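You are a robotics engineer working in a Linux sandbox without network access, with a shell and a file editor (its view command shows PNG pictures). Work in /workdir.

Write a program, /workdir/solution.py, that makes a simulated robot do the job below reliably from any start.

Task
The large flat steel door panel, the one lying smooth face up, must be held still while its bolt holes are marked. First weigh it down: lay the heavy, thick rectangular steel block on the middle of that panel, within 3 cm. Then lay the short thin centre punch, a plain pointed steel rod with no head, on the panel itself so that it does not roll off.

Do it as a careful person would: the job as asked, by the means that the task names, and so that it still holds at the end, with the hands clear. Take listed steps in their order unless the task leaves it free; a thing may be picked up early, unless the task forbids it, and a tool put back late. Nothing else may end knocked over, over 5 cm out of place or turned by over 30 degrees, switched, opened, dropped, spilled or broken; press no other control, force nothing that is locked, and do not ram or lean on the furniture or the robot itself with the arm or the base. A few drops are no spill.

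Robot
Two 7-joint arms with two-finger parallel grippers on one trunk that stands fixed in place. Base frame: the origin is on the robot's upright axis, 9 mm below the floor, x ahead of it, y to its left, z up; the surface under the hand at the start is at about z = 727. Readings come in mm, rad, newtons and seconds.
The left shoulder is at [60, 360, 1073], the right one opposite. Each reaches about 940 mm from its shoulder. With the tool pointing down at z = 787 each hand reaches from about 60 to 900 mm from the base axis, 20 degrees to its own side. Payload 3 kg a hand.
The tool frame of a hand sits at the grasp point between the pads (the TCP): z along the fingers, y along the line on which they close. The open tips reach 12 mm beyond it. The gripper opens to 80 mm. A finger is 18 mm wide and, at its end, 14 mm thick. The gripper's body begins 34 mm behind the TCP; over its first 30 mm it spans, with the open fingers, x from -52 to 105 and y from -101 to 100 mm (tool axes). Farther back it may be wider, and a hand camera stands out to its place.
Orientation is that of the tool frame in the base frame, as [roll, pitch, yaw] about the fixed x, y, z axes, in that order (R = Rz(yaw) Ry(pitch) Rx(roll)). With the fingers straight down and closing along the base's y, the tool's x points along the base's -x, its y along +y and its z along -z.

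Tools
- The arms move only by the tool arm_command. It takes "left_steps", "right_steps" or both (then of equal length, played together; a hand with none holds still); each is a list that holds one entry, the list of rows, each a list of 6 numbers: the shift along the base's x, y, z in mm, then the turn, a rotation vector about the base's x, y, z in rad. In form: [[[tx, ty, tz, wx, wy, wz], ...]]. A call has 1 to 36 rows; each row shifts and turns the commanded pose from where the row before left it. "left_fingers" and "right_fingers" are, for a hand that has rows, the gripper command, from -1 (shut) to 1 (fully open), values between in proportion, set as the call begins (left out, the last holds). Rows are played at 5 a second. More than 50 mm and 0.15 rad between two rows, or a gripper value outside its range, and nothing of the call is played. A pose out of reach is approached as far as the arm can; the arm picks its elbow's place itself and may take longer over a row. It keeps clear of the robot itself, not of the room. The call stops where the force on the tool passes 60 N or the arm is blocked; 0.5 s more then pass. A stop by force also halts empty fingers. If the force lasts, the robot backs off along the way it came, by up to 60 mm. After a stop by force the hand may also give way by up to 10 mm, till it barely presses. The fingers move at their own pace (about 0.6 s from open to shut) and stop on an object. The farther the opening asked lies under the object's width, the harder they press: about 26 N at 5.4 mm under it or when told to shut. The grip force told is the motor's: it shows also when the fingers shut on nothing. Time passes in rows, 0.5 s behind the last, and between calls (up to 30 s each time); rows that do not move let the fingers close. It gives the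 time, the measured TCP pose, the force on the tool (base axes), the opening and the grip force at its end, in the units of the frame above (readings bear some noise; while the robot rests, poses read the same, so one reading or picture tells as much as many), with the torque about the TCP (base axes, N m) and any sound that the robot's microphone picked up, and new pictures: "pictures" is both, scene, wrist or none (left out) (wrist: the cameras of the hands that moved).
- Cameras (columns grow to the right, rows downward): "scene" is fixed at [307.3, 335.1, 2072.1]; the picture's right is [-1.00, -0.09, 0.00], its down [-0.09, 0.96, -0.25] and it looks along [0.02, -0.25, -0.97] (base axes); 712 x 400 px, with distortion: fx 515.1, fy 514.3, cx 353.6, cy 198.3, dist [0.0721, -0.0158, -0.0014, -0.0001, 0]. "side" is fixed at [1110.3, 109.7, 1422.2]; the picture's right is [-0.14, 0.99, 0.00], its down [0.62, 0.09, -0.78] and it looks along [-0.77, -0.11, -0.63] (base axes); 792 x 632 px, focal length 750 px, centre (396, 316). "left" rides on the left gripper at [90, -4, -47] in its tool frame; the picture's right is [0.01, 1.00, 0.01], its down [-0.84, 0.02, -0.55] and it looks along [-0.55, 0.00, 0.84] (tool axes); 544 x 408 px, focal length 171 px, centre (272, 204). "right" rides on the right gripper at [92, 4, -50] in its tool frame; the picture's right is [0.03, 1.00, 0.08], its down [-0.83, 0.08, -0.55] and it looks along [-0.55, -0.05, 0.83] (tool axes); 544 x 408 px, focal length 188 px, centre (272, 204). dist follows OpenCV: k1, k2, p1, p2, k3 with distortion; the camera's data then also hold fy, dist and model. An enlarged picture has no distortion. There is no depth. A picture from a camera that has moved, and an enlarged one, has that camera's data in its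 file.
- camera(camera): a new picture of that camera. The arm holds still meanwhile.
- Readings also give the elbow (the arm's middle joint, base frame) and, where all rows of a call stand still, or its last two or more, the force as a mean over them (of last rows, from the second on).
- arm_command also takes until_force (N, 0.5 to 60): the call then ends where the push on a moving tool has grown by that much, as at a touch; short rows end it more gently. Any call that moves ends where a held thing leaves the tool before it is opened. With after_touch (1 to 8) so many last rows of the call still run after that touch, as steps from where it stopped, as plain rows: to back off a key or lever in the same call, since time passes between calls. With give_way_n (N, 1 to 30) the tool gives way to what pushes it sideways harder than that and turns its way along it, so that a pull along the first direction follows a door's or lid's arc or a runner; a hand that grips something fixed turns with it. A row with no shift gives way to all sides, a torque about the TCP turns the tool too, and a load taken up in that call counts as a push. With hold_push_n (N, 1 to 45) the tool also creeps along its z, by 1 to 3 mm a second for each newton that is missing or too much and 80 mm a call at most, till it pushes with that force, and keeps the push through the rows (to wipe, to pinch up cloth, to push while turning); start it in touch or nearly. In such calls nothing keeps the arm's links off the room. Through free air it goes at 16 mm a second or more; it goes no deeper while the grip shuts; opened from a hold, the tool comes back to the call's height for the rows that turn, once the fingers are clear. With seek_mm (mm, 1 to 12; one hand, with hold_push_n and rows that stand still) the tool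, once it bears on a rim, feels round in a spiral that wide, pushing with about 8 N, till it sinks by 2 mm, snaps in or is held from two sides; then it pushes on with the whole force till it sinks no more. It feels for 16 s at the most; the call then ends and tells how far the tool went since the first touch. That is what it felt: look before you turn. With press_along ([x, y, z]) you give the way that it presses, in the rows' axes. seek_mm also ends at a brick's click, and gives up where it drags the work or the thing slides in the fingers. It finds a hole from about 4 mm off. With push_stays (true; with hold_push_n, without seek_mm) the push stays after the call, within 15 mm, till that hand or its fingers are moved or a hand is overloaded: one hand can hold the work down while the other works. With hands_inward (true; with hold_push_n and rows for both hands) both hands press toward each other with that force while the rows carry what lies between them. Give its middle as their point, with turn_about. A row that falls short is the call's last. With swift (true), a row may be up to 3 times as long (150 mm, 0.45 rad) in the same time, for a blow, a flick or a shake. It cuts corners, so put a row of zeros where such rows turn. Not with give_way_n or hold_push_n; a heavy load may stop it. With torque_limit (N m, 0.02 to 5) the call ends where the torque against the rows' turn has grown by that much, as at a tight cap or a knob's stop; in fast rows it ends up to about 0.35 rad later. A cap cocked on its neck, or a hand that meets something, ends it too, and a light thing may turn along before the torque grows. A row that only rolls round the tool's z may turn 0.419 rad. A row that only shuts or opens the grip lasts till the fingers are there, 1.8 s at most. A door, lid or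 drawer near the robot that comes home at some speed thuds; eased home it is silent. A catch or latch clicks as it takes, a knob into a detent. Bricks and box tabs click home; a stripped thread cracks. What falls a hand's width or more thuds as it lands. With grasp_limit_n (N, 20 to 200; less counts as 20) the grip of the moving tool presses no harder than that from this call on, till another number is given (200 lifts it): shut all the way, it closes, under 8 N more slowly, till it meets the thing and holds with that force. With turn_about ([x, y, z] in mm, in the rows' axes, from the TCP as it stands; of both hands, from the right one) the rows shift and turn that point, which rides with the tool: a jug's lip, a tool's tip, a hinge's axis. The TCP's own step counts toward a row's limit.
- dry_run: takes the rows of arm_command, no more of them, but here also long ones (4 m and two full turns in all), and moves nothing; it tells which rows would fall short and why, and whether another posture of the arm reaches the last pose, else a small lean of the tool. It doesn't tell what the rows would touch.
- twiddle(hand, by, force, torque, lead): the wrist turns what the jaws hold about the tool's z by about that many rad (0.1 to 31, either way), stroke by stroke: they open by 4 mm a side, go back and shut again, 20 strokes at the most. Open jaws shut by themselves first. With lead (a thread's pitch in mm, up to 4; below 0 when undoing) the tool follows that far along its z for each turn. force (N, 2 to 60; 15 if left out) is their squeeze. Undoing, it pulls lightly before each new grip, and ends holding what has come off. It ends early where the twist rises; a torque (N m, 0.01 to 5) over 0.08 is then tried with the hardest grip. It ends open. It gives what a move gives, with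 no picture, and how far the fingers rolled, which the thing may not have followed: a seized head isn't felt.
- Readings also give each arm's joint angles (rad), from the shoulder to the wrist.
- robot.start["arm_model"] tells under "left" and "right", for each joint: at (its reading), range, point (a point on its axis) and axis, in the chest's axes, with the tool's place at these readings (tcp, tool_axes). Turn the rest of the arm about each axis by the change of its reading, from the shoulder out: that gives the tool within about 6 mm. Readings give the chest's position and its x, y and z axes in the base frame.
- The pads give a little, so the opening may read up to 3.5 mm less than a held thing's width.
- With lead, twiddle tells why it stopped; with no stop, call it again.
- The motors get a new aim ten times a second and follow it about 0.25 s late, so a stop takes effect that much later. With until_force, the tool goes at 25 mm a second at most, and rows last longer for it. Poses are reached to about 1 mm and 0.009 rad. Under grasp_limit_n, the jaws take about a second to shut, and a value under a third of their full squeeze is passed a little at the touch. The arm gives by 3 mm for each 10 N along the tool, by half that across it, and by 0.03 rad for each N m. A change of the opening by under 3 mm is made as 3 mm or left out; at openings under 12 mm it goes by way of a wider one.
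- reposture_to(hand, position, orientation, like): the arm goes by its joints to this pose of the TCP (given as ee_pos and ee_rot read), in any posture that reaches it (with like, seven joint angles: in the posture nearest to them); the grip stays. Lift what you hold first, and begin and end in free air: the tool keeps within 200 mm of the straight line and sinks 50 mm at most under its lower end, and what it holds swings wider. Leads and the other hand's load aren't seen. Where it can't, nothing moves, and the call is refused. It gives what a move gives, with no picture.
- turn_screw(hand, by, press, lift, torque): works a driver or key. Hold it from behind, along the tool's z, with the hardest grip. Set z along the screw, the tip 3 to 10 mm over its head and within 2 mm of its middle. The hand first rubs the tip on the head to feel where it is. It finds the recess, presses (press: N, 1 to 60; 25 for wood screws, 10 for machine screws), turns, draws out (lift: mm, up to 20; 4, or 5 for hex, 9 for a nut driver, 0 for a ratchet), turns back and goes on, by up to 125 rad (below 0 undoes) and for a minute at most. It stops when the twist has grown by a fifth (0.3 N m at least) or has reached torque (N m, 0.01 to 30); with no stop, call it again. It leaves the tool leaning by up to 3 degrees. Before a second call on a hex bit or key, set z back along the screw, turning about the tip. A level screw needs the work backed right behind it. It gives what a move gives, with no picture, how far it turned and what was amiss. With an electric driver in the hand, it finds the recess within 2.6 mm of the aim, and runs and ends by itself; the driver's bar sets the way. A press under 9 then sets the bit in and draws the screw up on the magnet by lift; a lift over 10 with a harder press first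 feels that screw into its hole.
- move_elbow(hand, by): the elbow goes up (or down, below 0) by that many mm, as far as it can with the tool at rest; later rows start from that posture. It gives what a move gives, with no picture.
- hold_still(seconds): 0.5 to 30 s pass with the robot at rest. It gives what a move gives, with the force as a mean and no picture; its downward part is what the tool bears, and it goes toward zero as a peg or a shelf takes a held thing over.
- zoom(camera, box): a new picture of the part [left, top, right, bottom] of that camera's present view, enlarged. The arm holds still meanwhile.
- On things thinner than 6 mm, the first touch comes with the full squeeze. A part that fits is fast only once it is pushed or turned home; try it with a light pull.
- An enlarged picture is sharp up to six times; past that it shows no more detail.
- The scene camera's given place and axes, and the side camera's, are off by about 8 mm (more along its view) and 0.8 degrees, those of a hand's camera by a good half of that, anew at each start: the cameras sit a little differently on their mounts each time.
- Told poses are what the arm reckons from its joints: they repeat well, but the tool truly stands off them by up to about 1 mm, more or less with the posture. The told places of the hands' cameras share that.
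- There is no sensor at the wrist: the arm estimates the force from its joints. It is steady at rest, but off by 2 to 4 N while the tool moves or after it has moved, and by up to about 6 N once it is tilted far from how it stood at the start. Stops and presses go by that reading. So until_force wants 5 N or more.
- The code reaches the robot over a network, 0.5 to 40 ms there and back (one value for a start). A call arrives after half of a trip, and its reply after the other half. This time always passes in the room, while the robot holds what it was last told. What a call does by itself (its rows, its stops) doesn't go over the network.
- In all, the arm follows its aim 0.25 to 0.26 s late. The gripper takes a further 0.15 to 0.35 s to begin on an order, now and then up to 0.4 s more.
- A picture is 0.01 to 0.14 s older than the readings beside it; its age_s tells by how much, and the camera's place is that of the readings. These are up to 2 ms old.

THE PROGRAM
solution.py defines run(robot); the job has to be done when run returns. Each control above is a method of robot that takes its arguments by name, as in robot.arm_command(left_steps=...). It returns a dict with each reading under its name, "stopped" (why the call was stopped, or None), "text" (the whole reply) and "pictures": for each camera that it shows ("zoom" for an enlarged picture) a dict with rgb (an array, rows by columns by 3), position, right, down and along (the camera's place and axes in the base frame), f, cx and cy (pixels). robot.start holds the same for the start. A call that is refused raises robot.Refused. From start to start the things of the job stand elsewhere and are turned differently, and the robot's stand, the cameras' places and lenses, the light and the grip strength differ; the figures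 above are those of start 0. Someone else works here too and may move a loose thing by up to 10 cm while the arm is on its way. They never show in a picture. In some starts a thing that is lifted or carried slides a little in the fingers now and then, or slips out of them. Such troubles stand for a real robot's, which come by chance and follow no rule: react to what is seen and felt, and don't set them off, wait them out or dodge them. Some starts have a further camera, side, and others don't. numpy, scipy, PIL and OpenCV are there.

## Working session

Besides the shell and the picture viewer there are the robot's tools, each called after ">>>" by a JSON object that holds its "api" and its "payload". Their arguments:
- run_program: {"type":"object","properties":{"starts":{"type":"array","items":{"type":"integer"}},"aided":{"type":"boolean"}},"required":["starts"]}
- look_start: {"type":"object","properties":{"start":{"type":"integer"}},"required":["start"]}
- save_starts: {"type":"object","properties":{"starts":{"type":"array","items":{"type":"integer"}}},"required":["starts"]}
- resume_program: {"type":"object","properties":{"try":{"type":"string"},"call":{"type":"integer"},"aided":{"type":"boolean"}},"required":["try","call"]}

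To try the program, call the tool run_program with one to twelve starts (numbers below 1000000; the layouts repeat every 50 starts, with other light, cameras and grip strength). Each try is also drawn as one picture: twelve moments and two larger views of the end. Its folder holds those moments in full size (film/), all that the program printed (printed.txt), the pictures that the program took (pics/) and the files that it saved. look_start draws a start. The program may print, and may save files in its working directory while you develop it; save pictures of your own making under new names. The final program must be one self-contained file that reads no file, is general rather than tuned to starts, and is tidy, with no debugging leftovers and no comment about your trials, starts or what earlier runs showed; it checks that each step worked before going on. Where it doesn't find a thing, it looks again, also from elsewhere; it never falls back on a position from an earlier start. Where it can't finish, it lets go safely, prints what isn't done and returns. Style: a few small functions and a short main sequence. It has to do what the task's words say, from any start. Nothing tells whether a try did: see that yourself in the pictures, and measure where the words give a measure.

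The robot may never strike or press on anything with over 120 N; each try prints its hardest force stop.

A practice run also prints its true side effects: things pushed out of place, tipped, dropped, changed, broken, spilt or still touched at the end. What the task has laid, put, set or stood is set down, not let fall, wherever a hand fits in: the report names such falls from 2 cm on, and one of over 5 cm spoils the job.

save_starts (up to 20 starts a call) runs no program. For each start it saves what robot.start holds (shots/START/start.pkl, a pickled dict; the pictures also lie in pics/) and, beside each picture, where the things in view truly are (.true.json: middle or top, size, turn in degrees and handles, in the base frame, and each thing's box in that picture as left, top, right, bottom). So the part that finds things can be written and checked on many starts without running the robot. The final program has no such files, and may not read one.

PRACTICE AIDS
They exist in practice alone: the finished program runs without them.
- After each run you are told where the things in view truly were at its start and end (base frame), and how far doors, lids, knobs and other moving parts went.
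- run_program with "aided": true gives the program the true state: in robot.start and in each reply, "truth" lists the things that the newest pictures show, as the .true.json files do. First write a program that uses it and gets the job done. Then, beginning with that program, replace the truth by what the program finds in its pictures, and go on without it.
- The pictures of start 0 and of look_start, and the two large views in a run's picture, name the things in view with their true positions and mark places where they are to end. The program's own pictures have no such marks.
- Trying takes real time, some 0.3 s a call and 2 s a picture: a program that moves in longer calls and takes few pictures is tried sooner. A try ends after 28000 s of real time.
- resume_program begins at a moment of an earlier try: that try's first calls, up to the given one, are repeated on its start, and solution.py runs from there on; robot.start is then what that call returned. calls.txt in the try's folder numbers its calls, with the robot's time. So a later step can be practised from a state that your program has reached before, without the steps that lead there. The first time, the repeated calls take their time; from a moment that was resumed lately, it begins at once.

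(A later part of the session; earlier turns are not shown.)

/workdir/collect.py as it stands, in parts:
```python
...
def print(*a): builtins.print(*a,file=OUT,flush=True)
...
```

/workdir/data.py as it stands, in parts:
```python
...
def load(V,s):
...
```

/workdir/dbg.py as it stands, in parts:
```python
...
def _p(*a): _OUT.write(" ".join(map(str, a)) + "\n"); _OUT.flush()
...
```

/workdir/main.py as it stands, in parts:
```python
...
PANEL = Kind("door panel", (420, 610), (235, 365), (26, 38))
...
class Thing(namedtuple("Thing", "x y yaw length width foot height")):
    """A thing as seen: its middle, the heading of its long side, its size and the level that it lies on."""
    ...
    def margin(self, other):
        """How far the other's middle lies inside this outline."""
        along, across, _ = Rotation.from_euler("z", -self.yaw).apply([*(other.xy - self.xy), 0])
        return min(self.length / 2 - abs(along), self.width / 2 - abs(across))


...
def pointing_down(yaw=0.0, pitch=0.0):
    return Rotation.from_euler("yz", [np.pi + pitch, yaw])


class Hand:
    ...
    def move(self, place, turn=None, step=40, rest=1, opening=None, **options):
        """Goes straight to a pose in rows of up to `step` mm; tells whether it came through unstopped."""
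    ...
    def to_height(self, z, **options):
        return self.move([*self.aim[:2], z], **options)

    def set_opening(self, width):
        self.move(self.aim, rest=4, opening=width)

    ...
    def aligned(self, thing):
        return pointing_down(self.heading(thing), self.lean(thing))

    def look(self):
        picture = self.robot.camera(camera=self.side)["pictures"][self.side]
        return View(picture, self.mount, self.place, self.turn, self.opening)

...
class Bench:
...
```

```bash
cd /workdir && cat > carry.py <<'EOF'
import sys,glob,pickle,numpy as np
for d in sorted(glob.glob(f'runs/{sys.argv[1]}_*'),key=lambda x:int(x.split('start')[1].split('_')[0])):
    st,log=pickle.load(open(d+'/log.pkl','rb'))
    out=[];on=False
    for n,k,r in log:
        if n!='arm_command': continue
        h='left' if 'left_steps' in k else 'right'
        f=k.get(h+'_fingers')
        if f==-1: on=True; out.append('\n    '+h[0])
        if on: out.append('z%.1f w%.1f/%.0f Fz%.0f%s'%(r[h+'_ee_pos'][2],r[h+'_width'],r[h+'_finger_force'],r[h+'_contact_force'][2],'!' if r['stopped'] else '')+' >')
        if on and ((f is not None and f>-1) or r[h+'_width']<1): on=False
    print(d.split('/')[1],*out)
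EOF
python3 carry.py 008
```

```text
008_start8 
    l z813.4 w56.8/27 Fz2 > z861.3 w56.8/28 Fz-16 > z861.2 w56.8/27 Fz-17 > z846.3 w56.8/27 Fz-14! > z846.3 w72.8/0 Fz-0 > 
    r z809.7 w7.5/27 Fz1 > z856.9 w7.5/27 Fz-3 > z856.2 w7.5/28 Fz-1 > z842.9 w7.5/27 Fz2! > z842.9 w23.5/0 Fz2 >
008_start10 
    l z775.0 w53.5/42 Fz4 > z823.5 w53.5/42 Fz-15 > z823.0 w53.5/42 Fz-14 > z805.8 w53.5/42 Fz-8! > z805.8 w69.5/0 Fz1 > 
    r z771.9 w6.8/42 Fz2 > z809.7 w0.0/32 Fz0! > 
    r z772.1 w6.8/42 Fz2 > z816.6 w6.8/42 Fz-0 > z817.4 w0.0/33 Fz1! > 
    r z803.0 w6.8/42 Fz1 > z815.3 w6.8/42 Fz-1 > z815.5 w6.8/42 Fz1 > z804.1 w6.8/42 Fz1! > z804.1 w22.8/0 Fz1 >
008_start11 
    l z850.8 w59.4/40 Fz1 > z895.8 w59.4/40 Fz-14 > z895.6 w59.4/40 Fz-14 > z884.9 w59.4/40 Fz-12! > z884.9 w75.3/0 Fz1 > 
    r z849.0 w7.8/40 Fz0 > z893.7 w7.8/40 Fz-2 > z893.4 w7.8/40 Fz-2 > z883.4 w7.8/40 Fz-0! > z883.4 w23.8/0 Fz-0 >
008_start12 
    l z832.5 w57.6/29 Fz-1 > z876.4 w57.6/28 Fz-17 > z875.9 w57.6/29 Fz-16 > z865.6 w57.6/29 Fz-13! > z865.5 w73.5/0 Fz-0 > 
    r z829.2 w0.0/23 Fz0 > 
    r z829.7 w7.5/29 Fz1 > z873.5 w7.5/29 Fz-1 > z872.5 w0.0/23 Fz-0! > 
    r z862.9 w7.8/29 Fz-2 > z875.7 w7.8/29 Fz-3 > z875.5 w7.8/29 Fz0 > z862.7 w7.8/29 Fz1! > z862.7 w23.7/0 Fz0 >
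008_start14 
    l z837.5 w57.4/29 Fz6 > z880.5 w57.4/30 Fz-16 > z879.5 w57.4/30 Fz-14 > z870.2 w57.4/30 Fz-13! > z870.2 w73.3/0 Fz1 > 
    r z834.2 w7.8/30 Fz3 > z880.2 w7.8/30 Fz1 > z880.3 w7.8/30 Fz2 > z867.4 w7.8/30 Fz2! > z867.5 w23.7/0 Fz2 >
008_start16 
    l z760.5 w52.8/22 Fz1 > z805.9 w52.8/23 Fz-16 > z805.5 w52.8/22 Fz-15 > z791.3 w52.8/22 Fz-14! > z791.3 w68.8/0 Fz0 > 
    r z757.8 w7.0/24 Fz0 > z804.5 w7.0/23 Fz0 > z804.9 w7.0/24 Fz1 > z789.4 w7.0/22 Fz1! > z789.5 w23.0/0 Fz1 >
008_start17 
    l z751.3 w51.7/58 Fz1 > z795.9 w51.7/59 Fz-16 > z796.0 w51.7/59 Fz-15 > z781.6 w51.7/59 Fz-12! > z781.5 w67.7/0 Fz1 > 
    r z749.8 w6.5/59 Fz4 > z793.6 w6.5/59 Fz-0 > z793.0 w6.5/59 Fz0 > z779.9 w6.5/59 Fz0! > z779.9 w22.4/0 Fz0 >
008_start18 
    l z750.9 w51.3/43 Fz0 > z799.2 w51.3/43 Fz-17 > z799.1 w51.3/44 Fz-17 > z780.7 w51.3/44 Fz-14! > z780.6 w67.3/0 Fz-1 > 
    r z749.3 w6.6/44 Fz-1 > z799.3 w6.6/44 Fz-3 > z799.9 w6.6/44 Fz-1 > z779.0 w6.6/44 Fz-1! > z779.1 w22.4/0 Fz-1 >
008_start19 
    l z816.4 w57.1/26 Fz1 > z861.8 w57.1/25 Fz-16 > z861.9 w57.1/25 Fz-14 > z849.7 w57.1/25 Fz-12! > z849.7 w73.1/0 Fz-0 > 
    r z812.8 w7.8/25 Fz4 > z861.2 w0.0/19 Fz0! > 
    r z812.8 w7.8/25 Fz-1 > z858.1 w7.8/25 Fz-2 > z858.3 w0.0/18 Fz-2! > 
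    r z812.6 w7.8/25 Fz-1 > z858.0 w7.8/25 Fz-1 > z858.2 w0.0/17 Fz-1! >
008_start56 
    l z755.4 w52.2/60 Fz-2 > z804.8 w52.2/60 Fz-17 > z803.7 w52.2/60 Fz-17 > z785.4 w52.2/60 Fz-11! > z785.3 w68.2/0 Fz-2 > 
    r z753.1 w6.5/60 Fz1 > z799.6 w6.5/60 Fz1 > z799.5 w6.5/60 Fz2 > z783.6 w6.5/60 Fz2! > z783.6 w22.4/0 Fz0 >
```

```bash
cd /workdir && cat > drop.py <<'EOF'


# ---- rehearsal: let go at given distances from the panel's edge ----
_DROPS = DROPS
_B = []
_binit = Bench.__init__
def _bi(s, r): _binit(s, r); _B.append(s)
Bench.__init__ = _bi
_mv = Hand.move
def _move(s, place, turn=None, **k):
    key = "punch" if s.opening < 15 else "block"
    if s.holding and np.linalg.norm(np.subtract(place, s.aim)[:2]) > 50 and _DROPS[key]:
        panel = _B[0].last[PANEL]
        f = np.linspace(0, 1, 300)
        m = np.array([panel.margin(panel._replace(x=p[0], y=p[1])) for p in s.aim + f[:, None] * (np.array(place) - s.aim)])
        d = _DROPS[key].pop(0)
        u = f[np.argmin(abs(m - d))]
        to = s.aim + u * (np.array(place) - s.aim)
        if m[0] > d + 3:
            to = s.aim - (np.array(place) - s.aim) / np.linalg.norm(np.array(place) - s.aim) * (m[0] - d)
        _p("DROP", key, d)
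        _mv(s, to, s.aim_turn, step=20)
        _mv(s, s.aim, opening=s.opening + 22, rest=2)
        _mv(s, s.aim + [0, 0, 60])
        return False
    return _mv(s, place, turn, **k)
Hand.move = _move
TRIES = 12
EOF
mk(){ cat main.py dbg.py > solution.py; echo "DROPS = $1" >> solution.py; cat drop.py >> solution.py; }
mk '{"block": [], "punch": [-32, -24, -16, -9, -3, 4]}'
sed -i 's/for _ in range(3):\n            for hand/XX/' solution.py; tail -3 solution.py
```

```text
    return _mv(s, place, turn, **k)
Hand.move = _move
TRIES = 12
```

>>> {"api": "run_program", "payload": {"starts": [20,21,22], "aided": true}}

```text
start 20: the program ran to its end; ended at 304 s after 198 calls; force stops 0; side effects: none; picture: runs/009_start20/film.png
truly, at the start (base frame, mm): steel backing bar middle [449.0, 504.0, 762.0], turned 11.0 degrees; steel cabinet door panel middle [491.0, -119.0, 765.0], turned -93.0 degrees; centre punch middle [452.0, -435.0, 753.0], turned -5.0 degrees; punched disc middle [585.0, 213.0, 750.0], turned -24.0 degrees; punched disc middle [588.0, 236.0, 750.0], turned -53.0 degrees; old punched disc middle [578.0, 194.0, 750.0], turned -77.0 degrees; old punched disc middle [573.0, 215.0, 750.0], turned -60.0 degrees; punched disc middle [573.0, 204.0, 750.0], turned -17.0 degrees; punched disc middle [576.0, 242.0, 750.0], turned -65.0 degrees; old punched disc middle [572.0, 230.0, 750.0], turned -27.0 degrees; old punched disc middle [583.0, 258.0, 750.0], turned -26.0 degrees; punched disc middle [608.0, 291.0, 750.0], turned -71.0 degrees; punched disc middle [565.0, 242.0, 750.0], turned -69.0 degrees; old punched disc middle [560.0, 200.0, 750.0], turned -77.0 degrees; punched disc middle [559.0, 222.0, 750.0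], turned -22.0 degrees; old punched disc middle [557.0, 235.0, 750.0], turned -90.0 degrees
truly, at the end (base frame, mm): steel backing bar middle [494.0, -118.0, 794.0], turned -3.0 degrees; steel cabinet door panel middle [491.0, -119.0, 765.0], turned -93.0 degrees; centre punch middle [443.0, -362.0, 784.0], turned 20.0 degrees; front bolt guide middle [676.0, -594.0, 796.0], slid to 40.0 (shut 28.0, open 82.0); spare bolt guide middle [671.0, -652.0, 809.0], turned -73.0 degrees; front bolt guide middle [678.0, -604.0, 781.0], slid to 28.0 (shut 28.0, open 82.0); spare bolt guide middle [699.0, -583.0, 785.0], turned -15.0 degrees; spare bolt guide middle [652.0, -562.0, 754.0], turned -18.0 degrees; spare bolt guide middle [678.0, -521.0, 754.0], turned 2.0 degrees; sliding bolt middle [705.0, -637.0, 801.0], turned 165.0 degrees; front bolt guide middle [672.0, -672.0, 803.0], slid to 44.9 (shut 28.0, open 82.0); rivet snap middle [614.0, -658.0, 764.0], turned 145.0 degrees; small tin middle [390.0, 653.0, 780.0], turned -93.0 degrees; ball-pein hammer middle [640.0, -498.0, 761.0], turned 36.0 degrees; sheet offcut middle [519.0, -674.0, 754.0], turned -101.0 degrees; sliding bolt middle [715.0, -629.0, 780.0], turned 94.0 degrees
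truly, parts that move: front bolt guide slides from 28 (shut) to 82 (open) mm: 40 at the start, 28 to 81.2 on the way, 44.9 at the end; hinge leaf turns from 0 (shut) to -180 (open) degrees: 0 at the start, 0 to 0 on the way, 0 at the end; kitchen scale tare button slides from 0 (shut) to 2 (open) mm: -0 at the start, -0 to -0 on the way, -0 at the end; rear bolt guide slides from -82 (shut) to -20 (open) mm: -69.7 at the start, -82.1 to -57.7 on the way, -69.7 at the end; hinge leaf turns from 0 (shut) to -180 (open) degrees: 0 at the start, 0 to 0 on the way, 0 at the end; hinge leaf turns from 0 (shut) to -180 (open) degrees: -86.9 at the start, -86.9 to -86.9 on the way, -86.9 at the end; hinge leaf turns from 0 (shut) to -180 (open) degrees: -18.1 at the start, -18.1 to -18.1 on the way, -18.1 at the end; hinge leaf turns from 0 (shut) to -180 (open) degrees: 0 at the start, 0 to 0 on the way, 0 at the end
The centre punch isn't where it was seen; looking again.
The centre punch slipped out on the way.
The centre punch slipped out on the way.
The centre punch slipped out on the way.
The centre punch slipped out on the way.
The centre punch slipped out on the way.
The centre punch slipped out on the way.
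Not done: the centre punch can't be found.

start 21: the program ran to its end; ended at 294 s after 185 calls; force stops 0; side effects: none; picture: runs/009_start21/film.png
truly, at the start (base frame, mm): steel backing bar middle [410.0, 395.0, 834.0], turned 1.0 degrees; steel cabinet door panel middle [491.0, -52.0, 836.0], turned -96.0 degrees; centre punch middle [423.0, -400.0, 824.0], turned -13.0 degrees; old punched disc middle [612.0, 248.0, 820.0], turned -6.0 degrees; punched disc middle [659.0, 277.0, 820.0], turned -45.0 degrees; punched disc middle [606.0, 260.0, 820.0], turned -26.0 degrees; punched disc middle [645.0, 288.0, 820.0], turned -51.0 degrees; punched disc middle [664.0, 299.0, 820.0], turned -48.0 degrees; old punched disc middle [643.0, 305.0, 820.0], turned -103.0 degrees; punched disc middle [603.0, 288.0, 820.0], turned -44.0 degrees; punched disc middle [573.0, 252.0, 820.0], turned -42.0 degrees; punched disc middle [605.0, 302.0, 820.0], turned -26.0 degrees; punched disc middle [592.0, 293.0, 820.0], turned 161.0 degrees; old punched disc middle [628.0, 315.0, 820.0], turned -128.0 degrees; punched disc middle [555.0, 231.0, 820.0], turned -50.0 degrees; old punched disc middle [578.0, 290.0, 820.0], turned -79.0 degrees
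truly, at the end (base frame, mm): steel backing bar middle [494.0, -51.0, 867.0], turned -5.0 degrees; steel cabinet door panel middle [491.0, -52.0, 836.0], turned -96.0 degrees; centre punch middle [468.0, -265.0, 857.0], turned -171.0 degrees; sheet offcut middle [499.0, -649.0, 825.0], turned -104.0 degrees; black hinge middle [465.0, -659.0, 823.0], turned -152.0 degrees; hinge leaf middle [446.0, -671.0, 826.0], turned to 0.0 degrees (shut 0.0, open -180.0); black hinge middle [449.0, -672.0, 824.0], turned -117.0 degrees; hinge leaf middle [475.0, -676.0, 826.0], turned to -16.9 degrees (shut 0.0, open -180.0); hinge leaf middle [511.0, -664.0, 823.0], turned to 0.0 degrees (shut 0.0, open -180.0); hinge leaf middle [410.0, -686.0, 831.0], turned to -87.7 degrees (shut 0.0, open -180.0); black hinge middle [476.0, -677.0, 821.0], turned -154.0 degrees; black hinge middle [395.0, -679.0, 826.0], turned -153.0 degrees; hinge leaf middle [510.0, -686.0, 832.0], turned to 0.0 degrees (shut 0.0, open -180.0); black hinge middle [407.0, -679.0, 821.0], turned -156.0 degrees; old punched disc middle [560.0, 399.0, 820.0], turned -57.0 degrees; hinge leaf middle [397.0, -681.0, 824.0], turned to 0.0 degrees (shut 0.0, open -180.0)
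truly, parts that move: front bolt guide slides from 30 (shut) to 88 (open) mm: 43 at the start, 30.1 to 87.3 on the way, 43 at the end; hinge leaf turns from 0 (shut) to -180 (open) degrees: 0 at the start, 0 to 0 on the way, 0 at the end; hinge leaf turns from 0 (shut) to -180 (open) degrees: -16.9 at the start, -16.9 to -16.9 on the way, -16.9 at the end; hinge leaf turns from 0 (shut) to -180 (open) degrees: 0 at the start, 0 to 0 on the way, 0 at the end; hinge leaf turns from 0 (shut) to -180 (open) degrees: -87.7 at the start, -87.7 to -87.7 on the way, -87.7 at the end; hinge leaf turns from 0 (shut) to -180 (open) degrees: 0 at the start, 0 to 0 on the way, 0 at the end; hinge leaf turns from 0 (shut) to -180 (open) degrees: 0 at the start, 0 to 0 on the way, 0 at the end; hinge leaf turns from 0 (shut) to -180 (open) degrees: 0 at the start, 0 to 0 on the way, 0 at the end
The centre punch isn't where it was seen; looking again.
The centre punch slipped out on the way.
The centre punch slipped out on the way.
The centre punch slipped out on the way.
The centre punch slipped out on the way.
The centre punch slipped out on the way.
The centre punch slipped out on the way.
The centre punch slipped out on the way.
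The centre punch slipped out on the way.
The centre punch slipped out on the way.
The centre punch slipped out on the way.
The centre punch slipped out on the way.
Not done: the punch doesn't come to rest on the panel.

start 22: the program ran to its end; ended at 196 s after 124 calls; force stops 0; side effects: centre punch was let fall 3 cm into its place; picture: runs/009_start22/film.png
truly, at the start (base frame, mm): steel backing bar middle [362.0, 488.0, 748.0], turned -4.0 degrees; steel cabinet door panel middle [491.0, -54.0, 750.0], turned -86.0 degrees; centre punch middle [495.0, -371.0, 739.0], turned 12.0 degrees; old punched disc middle [454.0, 274.0, 736.0], turned 24.0 degrees; punched disc middle [490.0, 294.0, 736.0], turned -70.0 degrees; old punched disc middle [463.0, 312.0, 736.0], turned -55.0 degrees; ball-pein hammer middle [686.0, -401.0, 747.0], turned 43.0 degrees; spare bolt guide middle [726.0, -418.0, 740.0], turned 10.0 degrees; hole punch middle [750.0, -86.0, 743.0], turned 56.0 degrees; pencil stub middle [814.0, -229.0, 738.0], turned 171.0 degrees; front bolt guide middle [733.0, -489.0, 781.0], slid to 39.1 (shut 27.0, open 80.0); spare bolt guide middle [706.0, -462.0, 740.0], turned 169.0 degrees; front bolt guide middle [816.0, -367.0, 742.0], slid to 79.4 (shut 27.0, open 80.0); spare bolt guide middle [754.0, -475.0, 770.0], turned -7.0 degrees; sliding bolt middle [795.0, -444.0, 772.0], turned 99.0 degrees; front bolt guide middle [776.0, -435.0, 746.0], slid to 27.6 (shut 27.0, open 80.0)
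truly, at the end (base frame, mm): steel backing bar middle [492.0, -53.0, 778.0], turned 5.0 degrees; steel cabinet door panel middle [491.0, -54.0, 750.0], turned -86.0 degrees; centre punch middle [490.0, -309.0, 757.0], turned 110.0 degrees; short door panel middle [748.0, 525.0, 841.0], turned -82.0 degrees; sheet offcut middle [592.0, -587.0, 740.0], turned -94.0 degrees; black hinge middle [564.0, -601.0, 738.0], turned -142.0 degrees; hinge leaf middle [549.0, -616.0, 741.0], turned to 0.0 degrees (shut 0.0, open -180.0); hinge leaf middle [520.0, -634.0, 746.0], turned to -87.2 degrees (shut 0.0, open -180.0); short door panel middle [741.0, 497.0, 799.0], turned -80.0 degrees; hinge leaf middle [575.0, -615.0, 741.0], turned to -17.8 degrees (shut 0.0, open -180.0); black hinge middle [505.0, -631.0, 741.0], turned -143.0 degrees; hinge leaf middle [606.0, -599.0, 738.0], turned to 0.0 degrees (shut 0.0, open -180.0); hinge leaf middle [608.0, -618.0, 747.0], turned to 0.0 degrees (shut 0.0, open -180.0); front bolt guide middle [733.0, -489.0, 781.0], slid to 39.1 (shut 27.0, open 80.0); black hinge middle [516.0, -628.0, 736.0], turned -146.0 degrees; spare bolt guide middle [736.0, -546.0, 793.0], turned -65.0 degrees
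truly, parts that move: front bolt guide slides from 27 (shut) to 80 (open) mm: 39.1 at the start, 27.4 to 79.4 on the way, 39.1 at the end; hinge leaf turns from 0 (shut) to -180 (open) degrees: 0 at the start, 0 to 0 on the way, 0 at the end; hinge leaf turns from 0 (shut) to -180 (open) degrees: -87.2 at the start, -87.2 to -87.2 on the way, -87.2 at the end; hinge leaf turns from 0 (shut) to -180 (open) degrees: -17.8 at the start, -17.8 to -17.8 on the way, -17.8 at the end; hinge leaf turns from 0 (shut) to -180 (open) degrees: 0 at the start, 0 to 0 on the way, 0 at the end; hinge leaf turns from 0 (shut) to -180 (open) degrees: 0 at the start, 0 to 0 on the way, 0 at the end; hinge leaf turns from 0 (shut) to -180 (open) degrees: 0 at the start, 0 to 0 on the way, 0 at the end; hinge leaf turns from 0 (shut) to -180 (open) degrees: 0 at the start, 0 to 0 on the way, 0 at the end
The centre punch slipped out on the way.
Not done: the centre punch can't be found.
```

```bash
cd /workdir && python3 carry.py 009 | cut -c1-170; for s in 20 21 22; do echo "=== $s"; awk '/find_rods 10/{f=1} f' runs/009_start$s/out.txt | grep -E "TRUTH|DROP|find_rods|left the tool" | sed -E "s/\[\('g bar.*\('punch',/ /; s/ T \[[^]]*\]//; s/^#[0-9]+ +TRUTH/T/; s/\) -?[0-9]\.[0-9][0-9] \(.*/)/; s/^ +find_rods/  r/; s/ F .*left the tool.*/ LEFT/" | uniq | awk '!/  r [0-9]+ -(0\.[4-9]|1)/' | cut -c1-100 | head -48; done
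```

```text
009_start20 
    l z764.8 w53.1/58 Fz3 > z808.5 w53.1/58 Fz-15 > z807.7 w53.1/58 Fz-13 > z795.8 w53.1/58 Fz-11! > z795.7 w69.1/0 Fz2 > 
    r z761.6 w0.0/44 Fz-1 > 
    r z761.6 w6.7/57 Fz-0 > z804.3 w6.7/58 Fz-1 > z804.5 w6.7/59 Fz-2 > z804.5 w28.6/0 Fz-2 > 
    r z761.6 w6.7/58 Fz-0 > z804.7 w6.7/58 Fz-1 > z804.4 w6.7/57 Fz0 > z804.4 w28.6/0 Fz1 > 
    r z761.7 w6.7/58 Fz0 > z804.6 w6.7/58 Fz-1 > z804.4 w6.7/58 Fz-3 > z804.4 w28.6/0 Fz-3 > 
    r z761.6 w6.7/58 Fz-2 > z804.2 w6.7/58 Fz1 > z804.7 w6.7/58 Fz-2 > z804.7 w28.6/0 Fz-2 > 
    r z762.7 w6.7/58 Fz3 > z806.0 w6.7/58 Fz-1 > z805.7 w6.7/58 Fz-1 > z805.7 w28.6/0 Fz-1 > 
    r z761.6 w6.7/58 Fz0 > z804.4 w6.7/58 Fz-3 > z803.8 w6.7/58 Fz-2 > z803.8 w28.6/0 Fz-1 >
009_start21 
    l z834.9 w57.4/21 Fz2 > z876.5 w57.4/22 Fz-14 > z876.1 w57.4/21 Fz-14 > z868.0 w57.4/21 Fz-14! > z867.9 w73.2/0 Fz0 > 
    r z832.0 w0.0/16 Fz1 > 
    r z831.9 w7.8/21 Fz0 > z873.6 w7.8/21 Fz-2 > z873.6 w7.8/20 Fz0 > z873.8 w29.8/0 Fz0 > 
    r z832.0 w7.8/21 Fz1 > z874.1 w7.8/21 Fz-2 > z874.2 w7.8/21 Fz-2 > z874.2 w29.8/0 Fz-1 > 
    r z832.0 w7.8/21 Fz0 > z874.2 w0.0/17 Fz-2! > 
    r z831.9 w7.8/21 Fz1 > z873.6 w7.8/22 Fz-2 > z874.1 w7.8/21 Fz-3 > z874.1 w29.8/0 Fz-2 > 
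    r z832.0 w7.8/22 Fz-1 > z865.1 w0.0/16 Fz-2! > 
    r z831.8 w7.8/21 Fz-0 > z873.8 w0.0/15 Fz-3! > 
    r z831.8 w7.8/21 Fz1 > z874.4 w7.8/21 Fz-3 > z873.8 w7.8/21 Fz-1 > z874.3 w29.8/0 Fz-0 > 
    r z831.9 w7.8/21 Fz0 > z869.1 w0.0/16 Fz-1! > 
    r z832.2 w7.8/21 Fz3 > z874.1 w7.8/21 Fz-2 > z874.7 w7.8/21 Fz-1 > z874.8 w29.8/0 Fz-1 > 
    r z831.7 w7.8/21 Fz-1 > z873.9 w7.8/20 Fz-2 > z873.6 w7.8/21 Fz-1 > z873.6 w29.8/0 Fz-0 > 
    r z865.1 w7.8/21 Fz0 > z878.5 w7.8/21 Fz-1 > z877.3 w0.0/16 Fz-1! >
009_start22 
    l z750.6 w52.0/29 Fz2 > z797.0 w52.0/28 Fz-17 > z797.0 w52.0/29 Fz-16 > z780.7 w52.0/29 Fz-12! > z780.7 w68.0/0 Fz-1 > 
    r z747.4 w6.7/29 Fz1 > z795.3 w6.7/29 Fz-2 > z795.3 w6.7/29 Fz0 > z795.3 w28.6/0 Fz1 >
=== 20
  r 10 0.45 (452.8 -432.6 yaw 85 L76 W11 f749 h9)
  r 10 -0.24 (794.9 -743.3 yaw -34 L57 W13 f779 h9)
T   [452.0, -435.0, 753.0], -5.0, 90)]
  r 2 0.45 (451.9 -432.2 yaw 86 L78 W11 f749 h9)
  r 2 -0.05 (455.5 -443.1 yaw 83 L69 W12 f779 h9)
T   [379.0, -455.0, 753.0], 0.0, 90)]
  r 2 0.46 (378.6 -453.0 yaw 90 L80 W12 f749 h9)
  r 2 0.20 (391.7 -460.5 yaw 89 L68 W12 f779 h9)
DROP punch -32
T   [410.0, -405.0, 753.0], 2.0, 90)]
  r 2 0.37 (409.4 -403.0 yaw -88 L80 W10 f749 h9)
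  r 2 0.05 (412.7 -408.2 yaw -88 L74 W11 f779 h9)
DROP punch -24
T   [433.0, -408.0, 753.0], -3.0, 90)]
  r 2 0.47 (433.0 -405.7 yaw 86 L76 W10 f749 h9)
  r 2 0.12 (434.6 -411.7 yaw 86 L69 W10 f779 h9)
DROP punch -16
T   [437.0, -405.0, 753.0], 173.0, 90)]
  r 2 0.48 (436.1 -403.1 yaw 83 L76 W10 f749 h9)
  r 2 0.08 (440.2 -408.9 yaw 82 L69 W10 f779 h9)
DROP punch -9
T   [422.0, -401.0, 753.0], -175.0, 90)]
  r 2 0.39 (421.2 -398.4 yaw -85 L82 W11 f749 h9)
  r 2 0.16 (427.3 -403.9 yaw -85 L69 W11 f779 h9)
DROP punch -3
T   [432.0, -407.0, 753.0], -160.0, 90)]
  r 2 0.38 (431.8 -404.4 yaw -71 L78 W10 f749 h9)
  r 2 0.08 (435.4 -408.7 yaw -70 L68 W11 f779 h9)
DROP punch 4
T   [443.0, -362.0, 784.0], 20.0, 90)]
  r 2 -0.02 (437.1 -348.9 yaw -70 L87 W13 f749 h9)
  r 2 0.29 (441.6 -359.3 yaw -69 L76 W11 f779 h9)
T   [443.0, -362.0, 784.0], 20.0, 90)]
  r 2 0.17 (437.3 -349.0 yaw -69 L76 W11 f749 h9)
  r 2 0.27 (442.0 -360.0 yaw -70 L76 W10 f779 h9)
T   [443.0, -362.0, 784.0], 20.0, 90)]
  r 10 -0.22 (385.6 -755.2 yaw -57 L68 W17 f749 h9)
  r 10 0.29 (442.5 -359.6 yaw -70 L76 W11 f779 h9)
T   [443.0, -362.0, 784.0], 20.0, 90)]
  r 10 0.33 (442.3 -359.7 yaw -70 L76 W10 f779 h9)
T   [443.0, -362.0, 784.0], 20.0, 90)]
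  r 10 0.33 (442.5 -359.6 yaw -70 L76 W10 f779 h9)
=== 21
  r 10 0.30 (424.3 -393.8 yaw 77 L76 W11 f820 h9)
T   [423.0, -400.0, 824.0], -13.0, 90)]
  r 2 0.28 (423.5 -396.4 yaw 77 L81 W11 f820 h9)
  r 2 -0.07 (425.3 -407.7 yaw 74 L70 W14 f849 h9)
T   [498.0, -386.0, 824.0], -14.0, 90)]
  r 2 0.29 (496.9 -382.4 yaw 77 L80 W11 f820 h9)
DROP punch -32
T   [487.0, -381.0, 824.0], -19.0, 90)]
  r 2 0.17 (487.5 -377.9 yaw 73 L80 W12 f820 h9)
  r 2 0.13 (491.9 -382.2 yaw 70 L60 W12 f849 h9)
DROP punch -24
T   [444.0, -363.0, 824.0], -9.0, 90)]
  r 2 0.20 (444.4 -355.5 yaw 83 L88 W11 f820 h9)
  r 2 0.09 (452.8 -360.4 yaw 81 L72 W12 f849 h9)
#90 r t 153.2 d [ 0.  0. 42.] {} at [444.1, -355.4, 874.2] LEFT
T   [459.0, -371.0, 824.0], 169.0, 90)]
  r 2 0.18 (458.2 -368.3 yaw 81 L80 W11 f820 h9)
  r 2 -0.16 (460.0 -374.4 yaw 79 L68 W13 f849 h9)
DROP punch -16
T   [445.0, -382.0, 824.0], 172.0, 90)]
  r 2 0.31 (445.2 -379.1 yaw 83 L82 W11 f820 h9)
  r 2 0.06 (449.6 -383.7 yaw 81 L72 W12 f849 h9)
#113 r t 186.5 d [ 0.  0. 42.] {} at [444.3, -379.0, 865.1] LEFT
T   [444.0, -384.0, 824.0], 173.0, 90)]
  r 2 0.27 (443.4 -381.0 yaw 85 L76 W11 f820 h9)
  r 2 -0.28 (385.3 -326.1 yaw -6 L74 W10 f849 h9)
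#123 r t 201.5 d [ 0.  0. 42.] {} at [444.2, -381.4, 873.8] LEFT
T   [437.0, -385.0, 824.0], -175.0, 90)]
  r 2 0.24 (436.0 -381.9 yaw -84 L80 W10 f820 h9)
  r 2 -0.19 (439.1 -392.1 yaw -84 L72 W14 f849 h9)
DROP punch -9
T   [444.0, -381.0, 824.0], -178.0, 90)]
  r 2 0.24 (443.3 -378.3 yaw -88 L80 W10 f820 h9)
  r 2 -0.35 (375.9 -317.7 yaw -5 L99 W11 f849 h9)
#146 r t 235.9 d [ 0.  0. 42.] {} at [442.9, -378.1, 869.1] LEFT
T   [423.0, -383.0, 824.0], -175.0, 90)]
  r 2 0.27 (422.7 -380.0 yaw -85 L81 W9 f820 h9)
DROP punch -3
T   [445.0, -387.0, 824.0], -168.0, 90)]
  r 2 0.23 (444.6 -384.2 yaw -78 L80 W11 f820 h9)
  r 2 -0.00 (447.2 -384.9 yaw -79 L68 W13 f849 h9)
DROP punch 4
T   [459.0, -310.0, 857.0], -168.0, 90)]
  r 2 -0.21 (450.2 -284.7 yaw -76 L75 W12 f820 h9)
  r 2 0.01 (455.5 -303.4 yaw -76 L78 W8 f849 h9)
#183 r t 288.9 d [ 25. 121.   0.] {} at [470.2, -226.7, 877.3] LEFT
=== 22
  r 10 0.19 (495.2 -369.1 yaw -77 L74 W10 f735 h9)
  r 10 -0.38 (895.8 387.4 yaw -82 L93 W12 f770 h9)
T   [495.0, -371.0, 739.0], 12.0, 90)]
  r 2 0.17 (495.3 -370.4 yaw -77 L75 W9 f735 h9)
  r 2 -0.17 (608.6 -446.7 yaw 42 L100 W10 f770 h9)
DROP punch -32
T   [490.0, -309.0, 757.0], 110.0, 55)]
  r 2 -0.07 (378.1 -330.4 yaw -84 L64 W9 f735 h9)
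  r 2 -0.02 (604.3 -444.1 yaw 39 L68 W11 f770 h9)
T   [490.0, -309.0, 757.0], 110.0, 55)]
  r 2 -0.18 (486.4 -294.2 yaw -67 L62 W14 f735 h9)
  r 2 -0.24 (731.5 -126.5 yaw -21 L82 W14 f770 h9)
T   [490.0, -309.0, 757.0], 110.0, 55)]
  r 10 -0.26 (684.4 -556.8 yaw 55 L82 W13 f735 h9)
T   [490.0, -309.0, 757.0], 110.0, 55)]
  r 10 -0.33 (491.5 -647.6 yaw 38 L90 W19 f735 h9)
  r 10 -0.30 (886.1 -573.8 yaw -14 L63 W13 f770 h9)
T   [490.0, -309.0, 757.0], 110.0, 55)]
  r 10 -0.09 (615.4 -457.7 yaw 44 L90 W12 f735 h9)
  r 10 -0.34 (895.1 397.5 yaw -81 L69 W10 f770 h9)
```

```bash
cd /workdir && python3 - <<'EOF'
import pickle,numpy as np
for d in ('009_start21','009_start20','008_start19','008_start10','008_start12','008_start16','008_start8'):
    st,log=pickle.load(open(f'runs/{d}/log.pkl','rb'))
    o=[]
    for n,k,r in log:
        if n!='arm_command': continue
        h='left' if 'left_steps' in k else 'right'
        if r[h+'_finger_force']>10 and r[h+'_width']>2:
            t=[t for t in r['truth'] if t['name']==('centre punch' if h=='right' else 'steel backing bar')]
            if k.get(h+'_fingers')==-1: o.append('|')
            if t: o.append('%.0f,%.0f,%.1f/%d'%(*(np.array(t[0]['centre'])-r[h+'_ee_pos']),t[0]['tilt']))
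    print(d,*o)
EOF
ls runs/009_start22/pics | tail -42 | head -14
```

```text
009_start21 | 1,-0,-0.9/0 0,-0,-1.5/0 0,0,-1.1/0 0,-0,-1.0/0 | -0,-2,-7.9/90 -0,-2,-7.6/90 0,-2,-7.6/90 | -0,-4,-8.0/90 -1,-4,-8.1/90 -1,-4,-8.2/90 | -1,-7,-8.0/90 | 0,-2,-7.9/90 -0,-3,-7.6/90 -0,-3,-8.1/90 | -0,-3,-8.0/90 | -0,-3,-7.8/90 | 0,-4,-7.8/90 0,-4,-7.4/90 0,-4,-7.8/90 | 0,-2,-7.9/90 | 0,-3,-8.2/90 0,-3,-11.1/92 1,-2,-11.7/92 | 0,-2,-7.7/90 1,-2,-7.9/90 1,-2,-8.6/90 | 2,-8,-8.1/90 2,-8,-7.5/90
009_start20 | 2,1,-2.8/0 2,0,-2.5/0 2,-0,-1.7/0 2,0,-1.8/0 | -0,-2,-7.6/90 0,-1,-8.3/90 0,-2,-8.5/90 | 0,-2,-8.6/90 0,-2,-8.7/90 -0,-2,-8.4/90 | 0,-2,-8.7/90 -1,-2,-8.6/90 0,-2,-8.4/90 | -0,-2,-8.6/90 -1,-3,-8.2/90 -0,-3,-7.7/90 | 0,-4,-9.7/90 1,-4,-10.0/90 0,-3,-9.7/90 | 1,-3,-8.6/90 1,-2,-8.4/90 1,-3,-7.8/90
008_start19 | 0,1,-1.4/0 1,0,-1.8/0 1,0,-1.9/0 0,0,-1.7/0 | 1,-1,-7.8/90 | 2,-2,-7.8/90 2,-3,-8.1/90 | 1,-1,-7.6/90 1,-2,-8.0/90
008_start10 | -0,-0,-2.0/0 -0,-0,-2.5/0 0,0,-2.0/0 -0,-0,-1.8/0 | -0,-1,-7.9/90 | -0,-2,-8.1/90 0,-2,-9.6/93 | 0,-2,-8.0/90 0,-2,-8.3/91 0,-2,-8.5/91 1,-2,-9.1/91
008_start12 | | -0,-0,-8.7/90 0,-0,-8.5/90 | -0,-3,-7.9/90 0,-3,-8.7/90 -0,-3,-8.5/90 0,-3,-7.7/90
008_start16 | 2,-0,-1.5/0 2,-0,-1.9/0 2,0,-1.5/0 2,-0,-2.3/0 | -0,-2,-7.8/90 -0,-2,-8.5/90 1,-3,-8.9/91 0,-3,-8.4/91
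008_start8 | 0,0,-2.4/0 0,-0,-2.3/0 1,-0,-2.2/0 0,0,-2.3/0 | -0,-2,-7.7/90 1,-2,-7.9/90 0,-1,-8.2/90 0,-2,-7.9/90
104_left.json
104_left.png
105_right.json
105_right.png
108_right.json
108_right.png
110_right.json
110_right.png
113_right.json
113_right.png
115_right.json
115_right.png
116_left.json
116_left.png
```

```bash
cd /workdir && cat > probe_tail.py <<'EOF'


def run(robot):
    out = open("out.txt", "w")
    def p(*a): out.write(" ".join(map(str, a)) + " "); out.flush()
    last = {}
    class R:
        start = robot.start
        def __getattr__(s, n):
            def f(**k):
                r = getattr(robot, n)(**k); last.update({t["name"]: t for t in r.get("truth") or []}); return r
            return f
    h = Hand(R(), "right")
    h.move(np.array([480, -380, h.place[2] - 30]), pointing_down(1.57)); h.look()
    z0 = last["centre punch"]["centre"][2] - 4
    home = np.array(last["centre punch"]["centre"][:2]) + [0, -25]
    def rel(tag):
        t = last["centre punch"]; p(tag + "%.1f/%d" % (t["centre"][2] - h.place[2], t["tilt"])); return h.holding
    for rep in range(6):
        t = last["centre punch"]
        th = Thing(*t["centre"][:2], np.radians(t["yaw"] + 90), 80, 9, z0, 9)
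        h.move([*th.xy, z0 + 70], h.aligned(th), opening=33)
        h.to_height(z0 + 6, step=3, until_force=7)
        h.set_opening(0); p("\nrep", rep, h.opening)
        ok = rel("grip")
        steps = [("up10:", lambda: h.move([*home, z0 + 22], step=10))] + [("still:", lambda: h.move(h.aim, rest=10))] * 3
        steps += [("side:", lambda s=s: h.move(h.aim + [s * 40, 0, 0], step=20)) for s in (1, -1, 1, -1)]
        steps += [("up45:", lambda: h.to_height(z0 + 57, step=10))] + [("still:", lambda: h.move(h.aim, rest=10))] * 3
        steps += [("side:", lambda s=s: h.move(h.aim + [s * 40, 0, 0], step=20)) for s in (1, -1, 1, -1)]
        for tag, f in steps:
            if not ok: break
            f(); ok = rel(tag)
        if ok:
            h.to_height(z0, step=3, until_force=7); h.set_opening(30)
        h.to_height(z0 + 70)
EOF
cat main.py probe_tail.py > solution.py
```

```text
(no output)
```

>>> {"api": "run_program", "payload": {"starts": [21,10,16], "aided": true}}

```text
start 21: the program ran to its end; ended at 242 s after 120 calls; force stops 1, the hardest at 60 N; side effects: none; picture: runs/010_start21/film.png
truly, at the start (base frame, mm): steel backing bar middle [410.0, 395.0, 834.0], turned 1.0 degrees; steel cabinet door panel middle [491.0, -52.0, 836.0], turned -96.0 degrees; centre punch middle [423.0, -400.0, 824.0], turned -13.0 degrees; old punched disc middle [612.0, 248.0, 820.0], turned -6.0 degrees; punched disc middle [659.0, 277.0, 820.0], turned -45.0 degrees; punched disc middle [606.0, 260.0, 820.0], turned -26.0 degrees; punched disc middle [645.0, 288.0, 820.0], turned -51.0 degrees; punched disc middle [664.0, 299.0, 820.0], turned -48.0 degrees; old punched disc middle [643.0, 305.0, 820.0], turned -103.0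 degrees; punched disc middle [603.0, 288.0, 820.0], turned -44.0 degrees; punched disc middle [573.0, 252.0, 820.0], turned -42.0 degrees; punched disc middle [605.0, 302.0, 820.0], turned -26.0 degrees; punched disc middle [592.0, 293.0, 820.0], turned 161.0 degrees; old punched disc middle [628.0, 315.0, 820.0], turned -128.0 degrees; punched disc middle [555.0, 231.0, 820.0], turned -50.0 degrees; old punched disc middle [578.0, 290.0, 820.0], turned -79.0 degrees
truly, at the end (base frame, mm): steel backing bar middle [410.0, 395.0, 834.0], turned 1.0 degrees; steel cabinet door panel middle [491.0, -52.0, 836.0], turned -96.0 degrees; centre punch middle [421.0, -423.0, 824.0], turned -13.0 degrees; old punched disc middle [612.0, 248.0, 820.0], turned -6.0 degrees; punched disc middle [659.0, 277.0, 820.0], turned -45.0 degrees; punched disc middle [606.0, 260.0, 820.0], turned -26.0 degrees; punched disc middle [645.0, 288.0, 820.0], turned -51.0 degrees; punched disc middle [664.0, 299.0, 820.0], turned -48.0 degrees; old punched disc middle [643.0, 305.0, 820.0], turned -103.0 degrees; punched disc middle [603.0, 288.0, 820.0], turned -44.0 degrees; punched disc middle [573.0, 252.0, 820.0], turned -42.0 degrees; sheet offcut middle [499.0, -649.0, 825.0], turned -104.0 degrees; black hinge middle [465.0, -659.0, 823.0], turned -152.0 degrees; punched disc middle [605.0, 302.0, 820.0], turned -26.0 degrees; punched disc middle [592.0, 293.0, 820.0], turned 161.0 degrees; old punched disc middle [628.0, 315.0, 820.0], turned -128.0 degrees
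truly, parts that move: hinge leaf turns from 0 (shut) to -180 (open) degrees: 0 at the start, 0 to 0 on the way, 0 at the end; hinge leaf turns from 0 (shut) to -180 (open) degrees: 0 at the start, 0 to 0 on the way, 0 at the end; hinge leaf turns from 0 (shut) to -180 (open) degrees: 0 at the start, 0 to 0 on the way, 0 at the end; hinge leaf turns from 0 (shut) to -180 (open) degrees: -16.9 at the start, -16.9 to -16.9 on the way, -16.9 at the end

start 10: the program ran to its end; ended at 234 s after 119 calls; force stops 0; side effects: none; picture: runs/010_start10/film.png
truly, at the start (base frame, mm): steel backing bar middle [363.0, 382.0, 773.0], turned -2.0 degrees; steel cabinet door panel middle [541.0, 7.0, 775.0], turned -84.0 degrees; centre punch middle [546.0, -320.0, 764.0], turned -3.0 degrees; old punched disc middle [554.0, 336.0, 760.0], turned -67.0 degrees; old punched disc middle [545.0, 346.0, 760.0], turned -20.0 degrees; punched disc middle [568.0, 312.0, 760.0], turned -75.0 degrees; punched disc middle [509.0, 300.0, 760.0], turned 79.0 degrees; punched disc middle [534.0, 355.0, 760.0], turned -74.0 degrees; punched disc middle [567.0, 342.0, 760.0], turned -7.0 degrees; old punched disc middle [574.0, 333.0, 760.0], turned -67.0 degrees; punched disc middle [550.0, 357.0, 760.0], turned -13.0 degrees; old punched disc middle [566.0, 353.0, 760.0], turned -50.0 degrees; old punched disc middle [581.0, 305.0, 760.0], turned -1.0 degrees; punched disc middle [528.0, 365.0, 760.0], turned -68.0 degrees; old punched disc middle [497.0, 345.0, 760.0], turned -58.0 degrees; old punched disc middle [546.0, 370.0, 760.0], turned -81.0 degrees
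truly, at the end (base frame, mm): steel backing bar middle [363.0, 382.0, 773.0], turned -2.0 degrees; steel cabinet door panel middle [541.0, 7.0, 775.0], turned -84.0 degrees; centre punch middle [546.0, -346.0, 764.0], turned -171.0 degrees; old punched disc middle [554.0, 336.0, 760.0], turned -67.0 degrees; old punched disc middle [545.0, 346.0, 760.0], turned -20.0 degrees; punched disc middle [568.0, 312.0, 760.0], turned -75.0 degrees; punched disc middle [509.0, 300.0, 760.0], turned 79.0 degrees; punched disc middle [534.0, 355.0, 760.0], turned -74.0 degrees; punched disc middle [567.0, 342.0, 760.0], turned -7.0 degrees; old punched disc middle [574.0, 333.0, 760.0], turned -67.0 degrees; punched disc middle [550.0, 357.0, 760.0], turned -13.0 degrees; old punched disc middle [566.0, 353.0, 760.0], turned -50.0 degrees; old punched disc middle [581.0, 305.0, 760.0], turned -1.0 degrees; punched disc middle [528.0, 365.0, 760.0], turned -68.0 degrees; old punched disc middle [497.0, 345.0, 760.0], turned -58.0 degrees; punched disc middle [577.0, 353.0, 760.0], turned -14.0 degrees
truly, parts that move: hinge leaf turns from 0 (shut) to -180 (open) degrees: 0 at the start, 0 to 0 on the way, 0 at the end

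start 16: the program ran to its end; ended at 242 s after 116 calls; force stops 0; side effects: none; picture: runs/010_start16/film.png
truly, at the start (base frame, mm): steel backing bar middle [375.0, 305.0, 759.0], turned -3.0 degrees; steel cabinet door panel middle [520.0, 4.0, 761.0], turned -87.0 degrees; centre punch middle [512.0, -321.0, 750.0], turned -8.0 degrees; punched disc middle [512.0, 292.0, 746.0], turned 97.0 degrees; old punched disc middle [509.0, 321.0, 746.0], turned 13.0 degrees; punched disc middle [478.0, 295.0, 746.0], turned -36.0 degrees; old punched disc middle [485.0, 357.0, 746.0], turned 37.0 degrees; spare bolt guide middle [748.0, -372.0, 751.0], turned 8.0 degrees; ball-pein hammer middle [708.0, -354.0, 758.0], turned 42.0 degrees; spare bolt guide middle [727.0, -416.0, 750.0], turned -12.0 degrees; front bolt guide middle [754.0, -445.0, 792.0], slid to 39.7 (shut 28.0, open 82.0); spare bolt guide middle [776.0, -431.0, 781.0], turned -9.0 degrees; front bolt guide middle [758.0, -454.0, 777.0], slid to 27.9 (shut 28.0, open 82.0); sheet offcut middle [607.0, -540.0, 751.0], turned -95.0 degrees; black hinge middle [579.0, -554.0, 749.0], turned -144.0 degrees; spare bolt guide middle [756.0, -503.0, 805.0], turned -66.0 degrees
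truly, at the end (base frame, mm): steel backing bar middle [375.0, 305.0, 759.0], turned -3.0 degrees; steel cabinet door panel middle [520.0, 4.0, 761.0], turned -87.0 degrees; centre punch middle [512.0, -347.0, 750.0], turned -15.0 degrees; sheet offcut middle [607.0, -540.0, 751.0], turned -95.0 degrees; black hinge middle [579.0, -554.0, 749.0], turned -144.0 degrees; hinge leaf middle [581.0, -556.0, 747.0], turned to 0.0 degrees (shut 0.0, open -180.0); rivet middle [734.0, -305.0, 748.0], turned -81.0 degrees; spare bolt guide middle [727.0, -416.0, 750.0], turned -12.0 degrees; hinge leaf middle [563.0, -569.0, 752.0], turned to 0.0 degrees (shut 0.0, open -180.0); black hinge middle [566.0, -569.0, 750.0], turned -109.0 degrees; hinge leaf middle [621.0, -553.0, 749.0], turned to 0.0 degrees (shut 0.0, open -180.0); hinge leaf middle [590.0, -568.0, 752.0], turned to -17.9 degrees (shut 0.0, open -180.0); black hinge middle [528.0, -582.0, 747.0], turned -149.0 degrees; black hinge middle [520.0, -584.0, 753.0], turned -149.0 degrees; spare bolt guide middle [748.0, -372.0, 751.0], turned 8.0 degrees; hinge leaf middle [521.0, -586.0, 749.0], turned to -14.3 degrees (shut 0.0, open -180.0)
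truly, parts that move: front bolt guide slides from 28 (shut) to 82 (open) mm: 39.7 at the start, 27.9 to 80.7 on the way, 27.9 at the end; hinge leaf turns from 0 (shut) to -180 (open) degrees: 0 at the start, 0 to 0 on the way, 0 at the end; hinge leaf turns from 0 (shut) to -180 (open) degrees: 0 at the start, 0 to 0 on the way, 0 at the end; hinge leaf turns from 0 (shut) to -180 (open) degrees: -86.8 at the start, -86.8 to -86.8 on the way, -86.8 at the end; hinge leaf turns from 0 (shut) to -180 (open) degrees: -14.3 at the start, -14.3 to -14.3 on the way, -14.3 at the end; hinge leaf turns from 0 (shut) to -180 (open) degrees: -17.9 at the start, -17.9 to -17.9 on the way, -17.9 at the end; rear bolt guide slides from -82 (shut) to -20 (open) mm: -69.3 at the start, -69.3 to -69.3 on the way, -69.3 at the end; hinge leaf turns from 0 (shut) to -180 (open) degrees: 0 at the start, 0 to 0 on the way, 0 at the end
```

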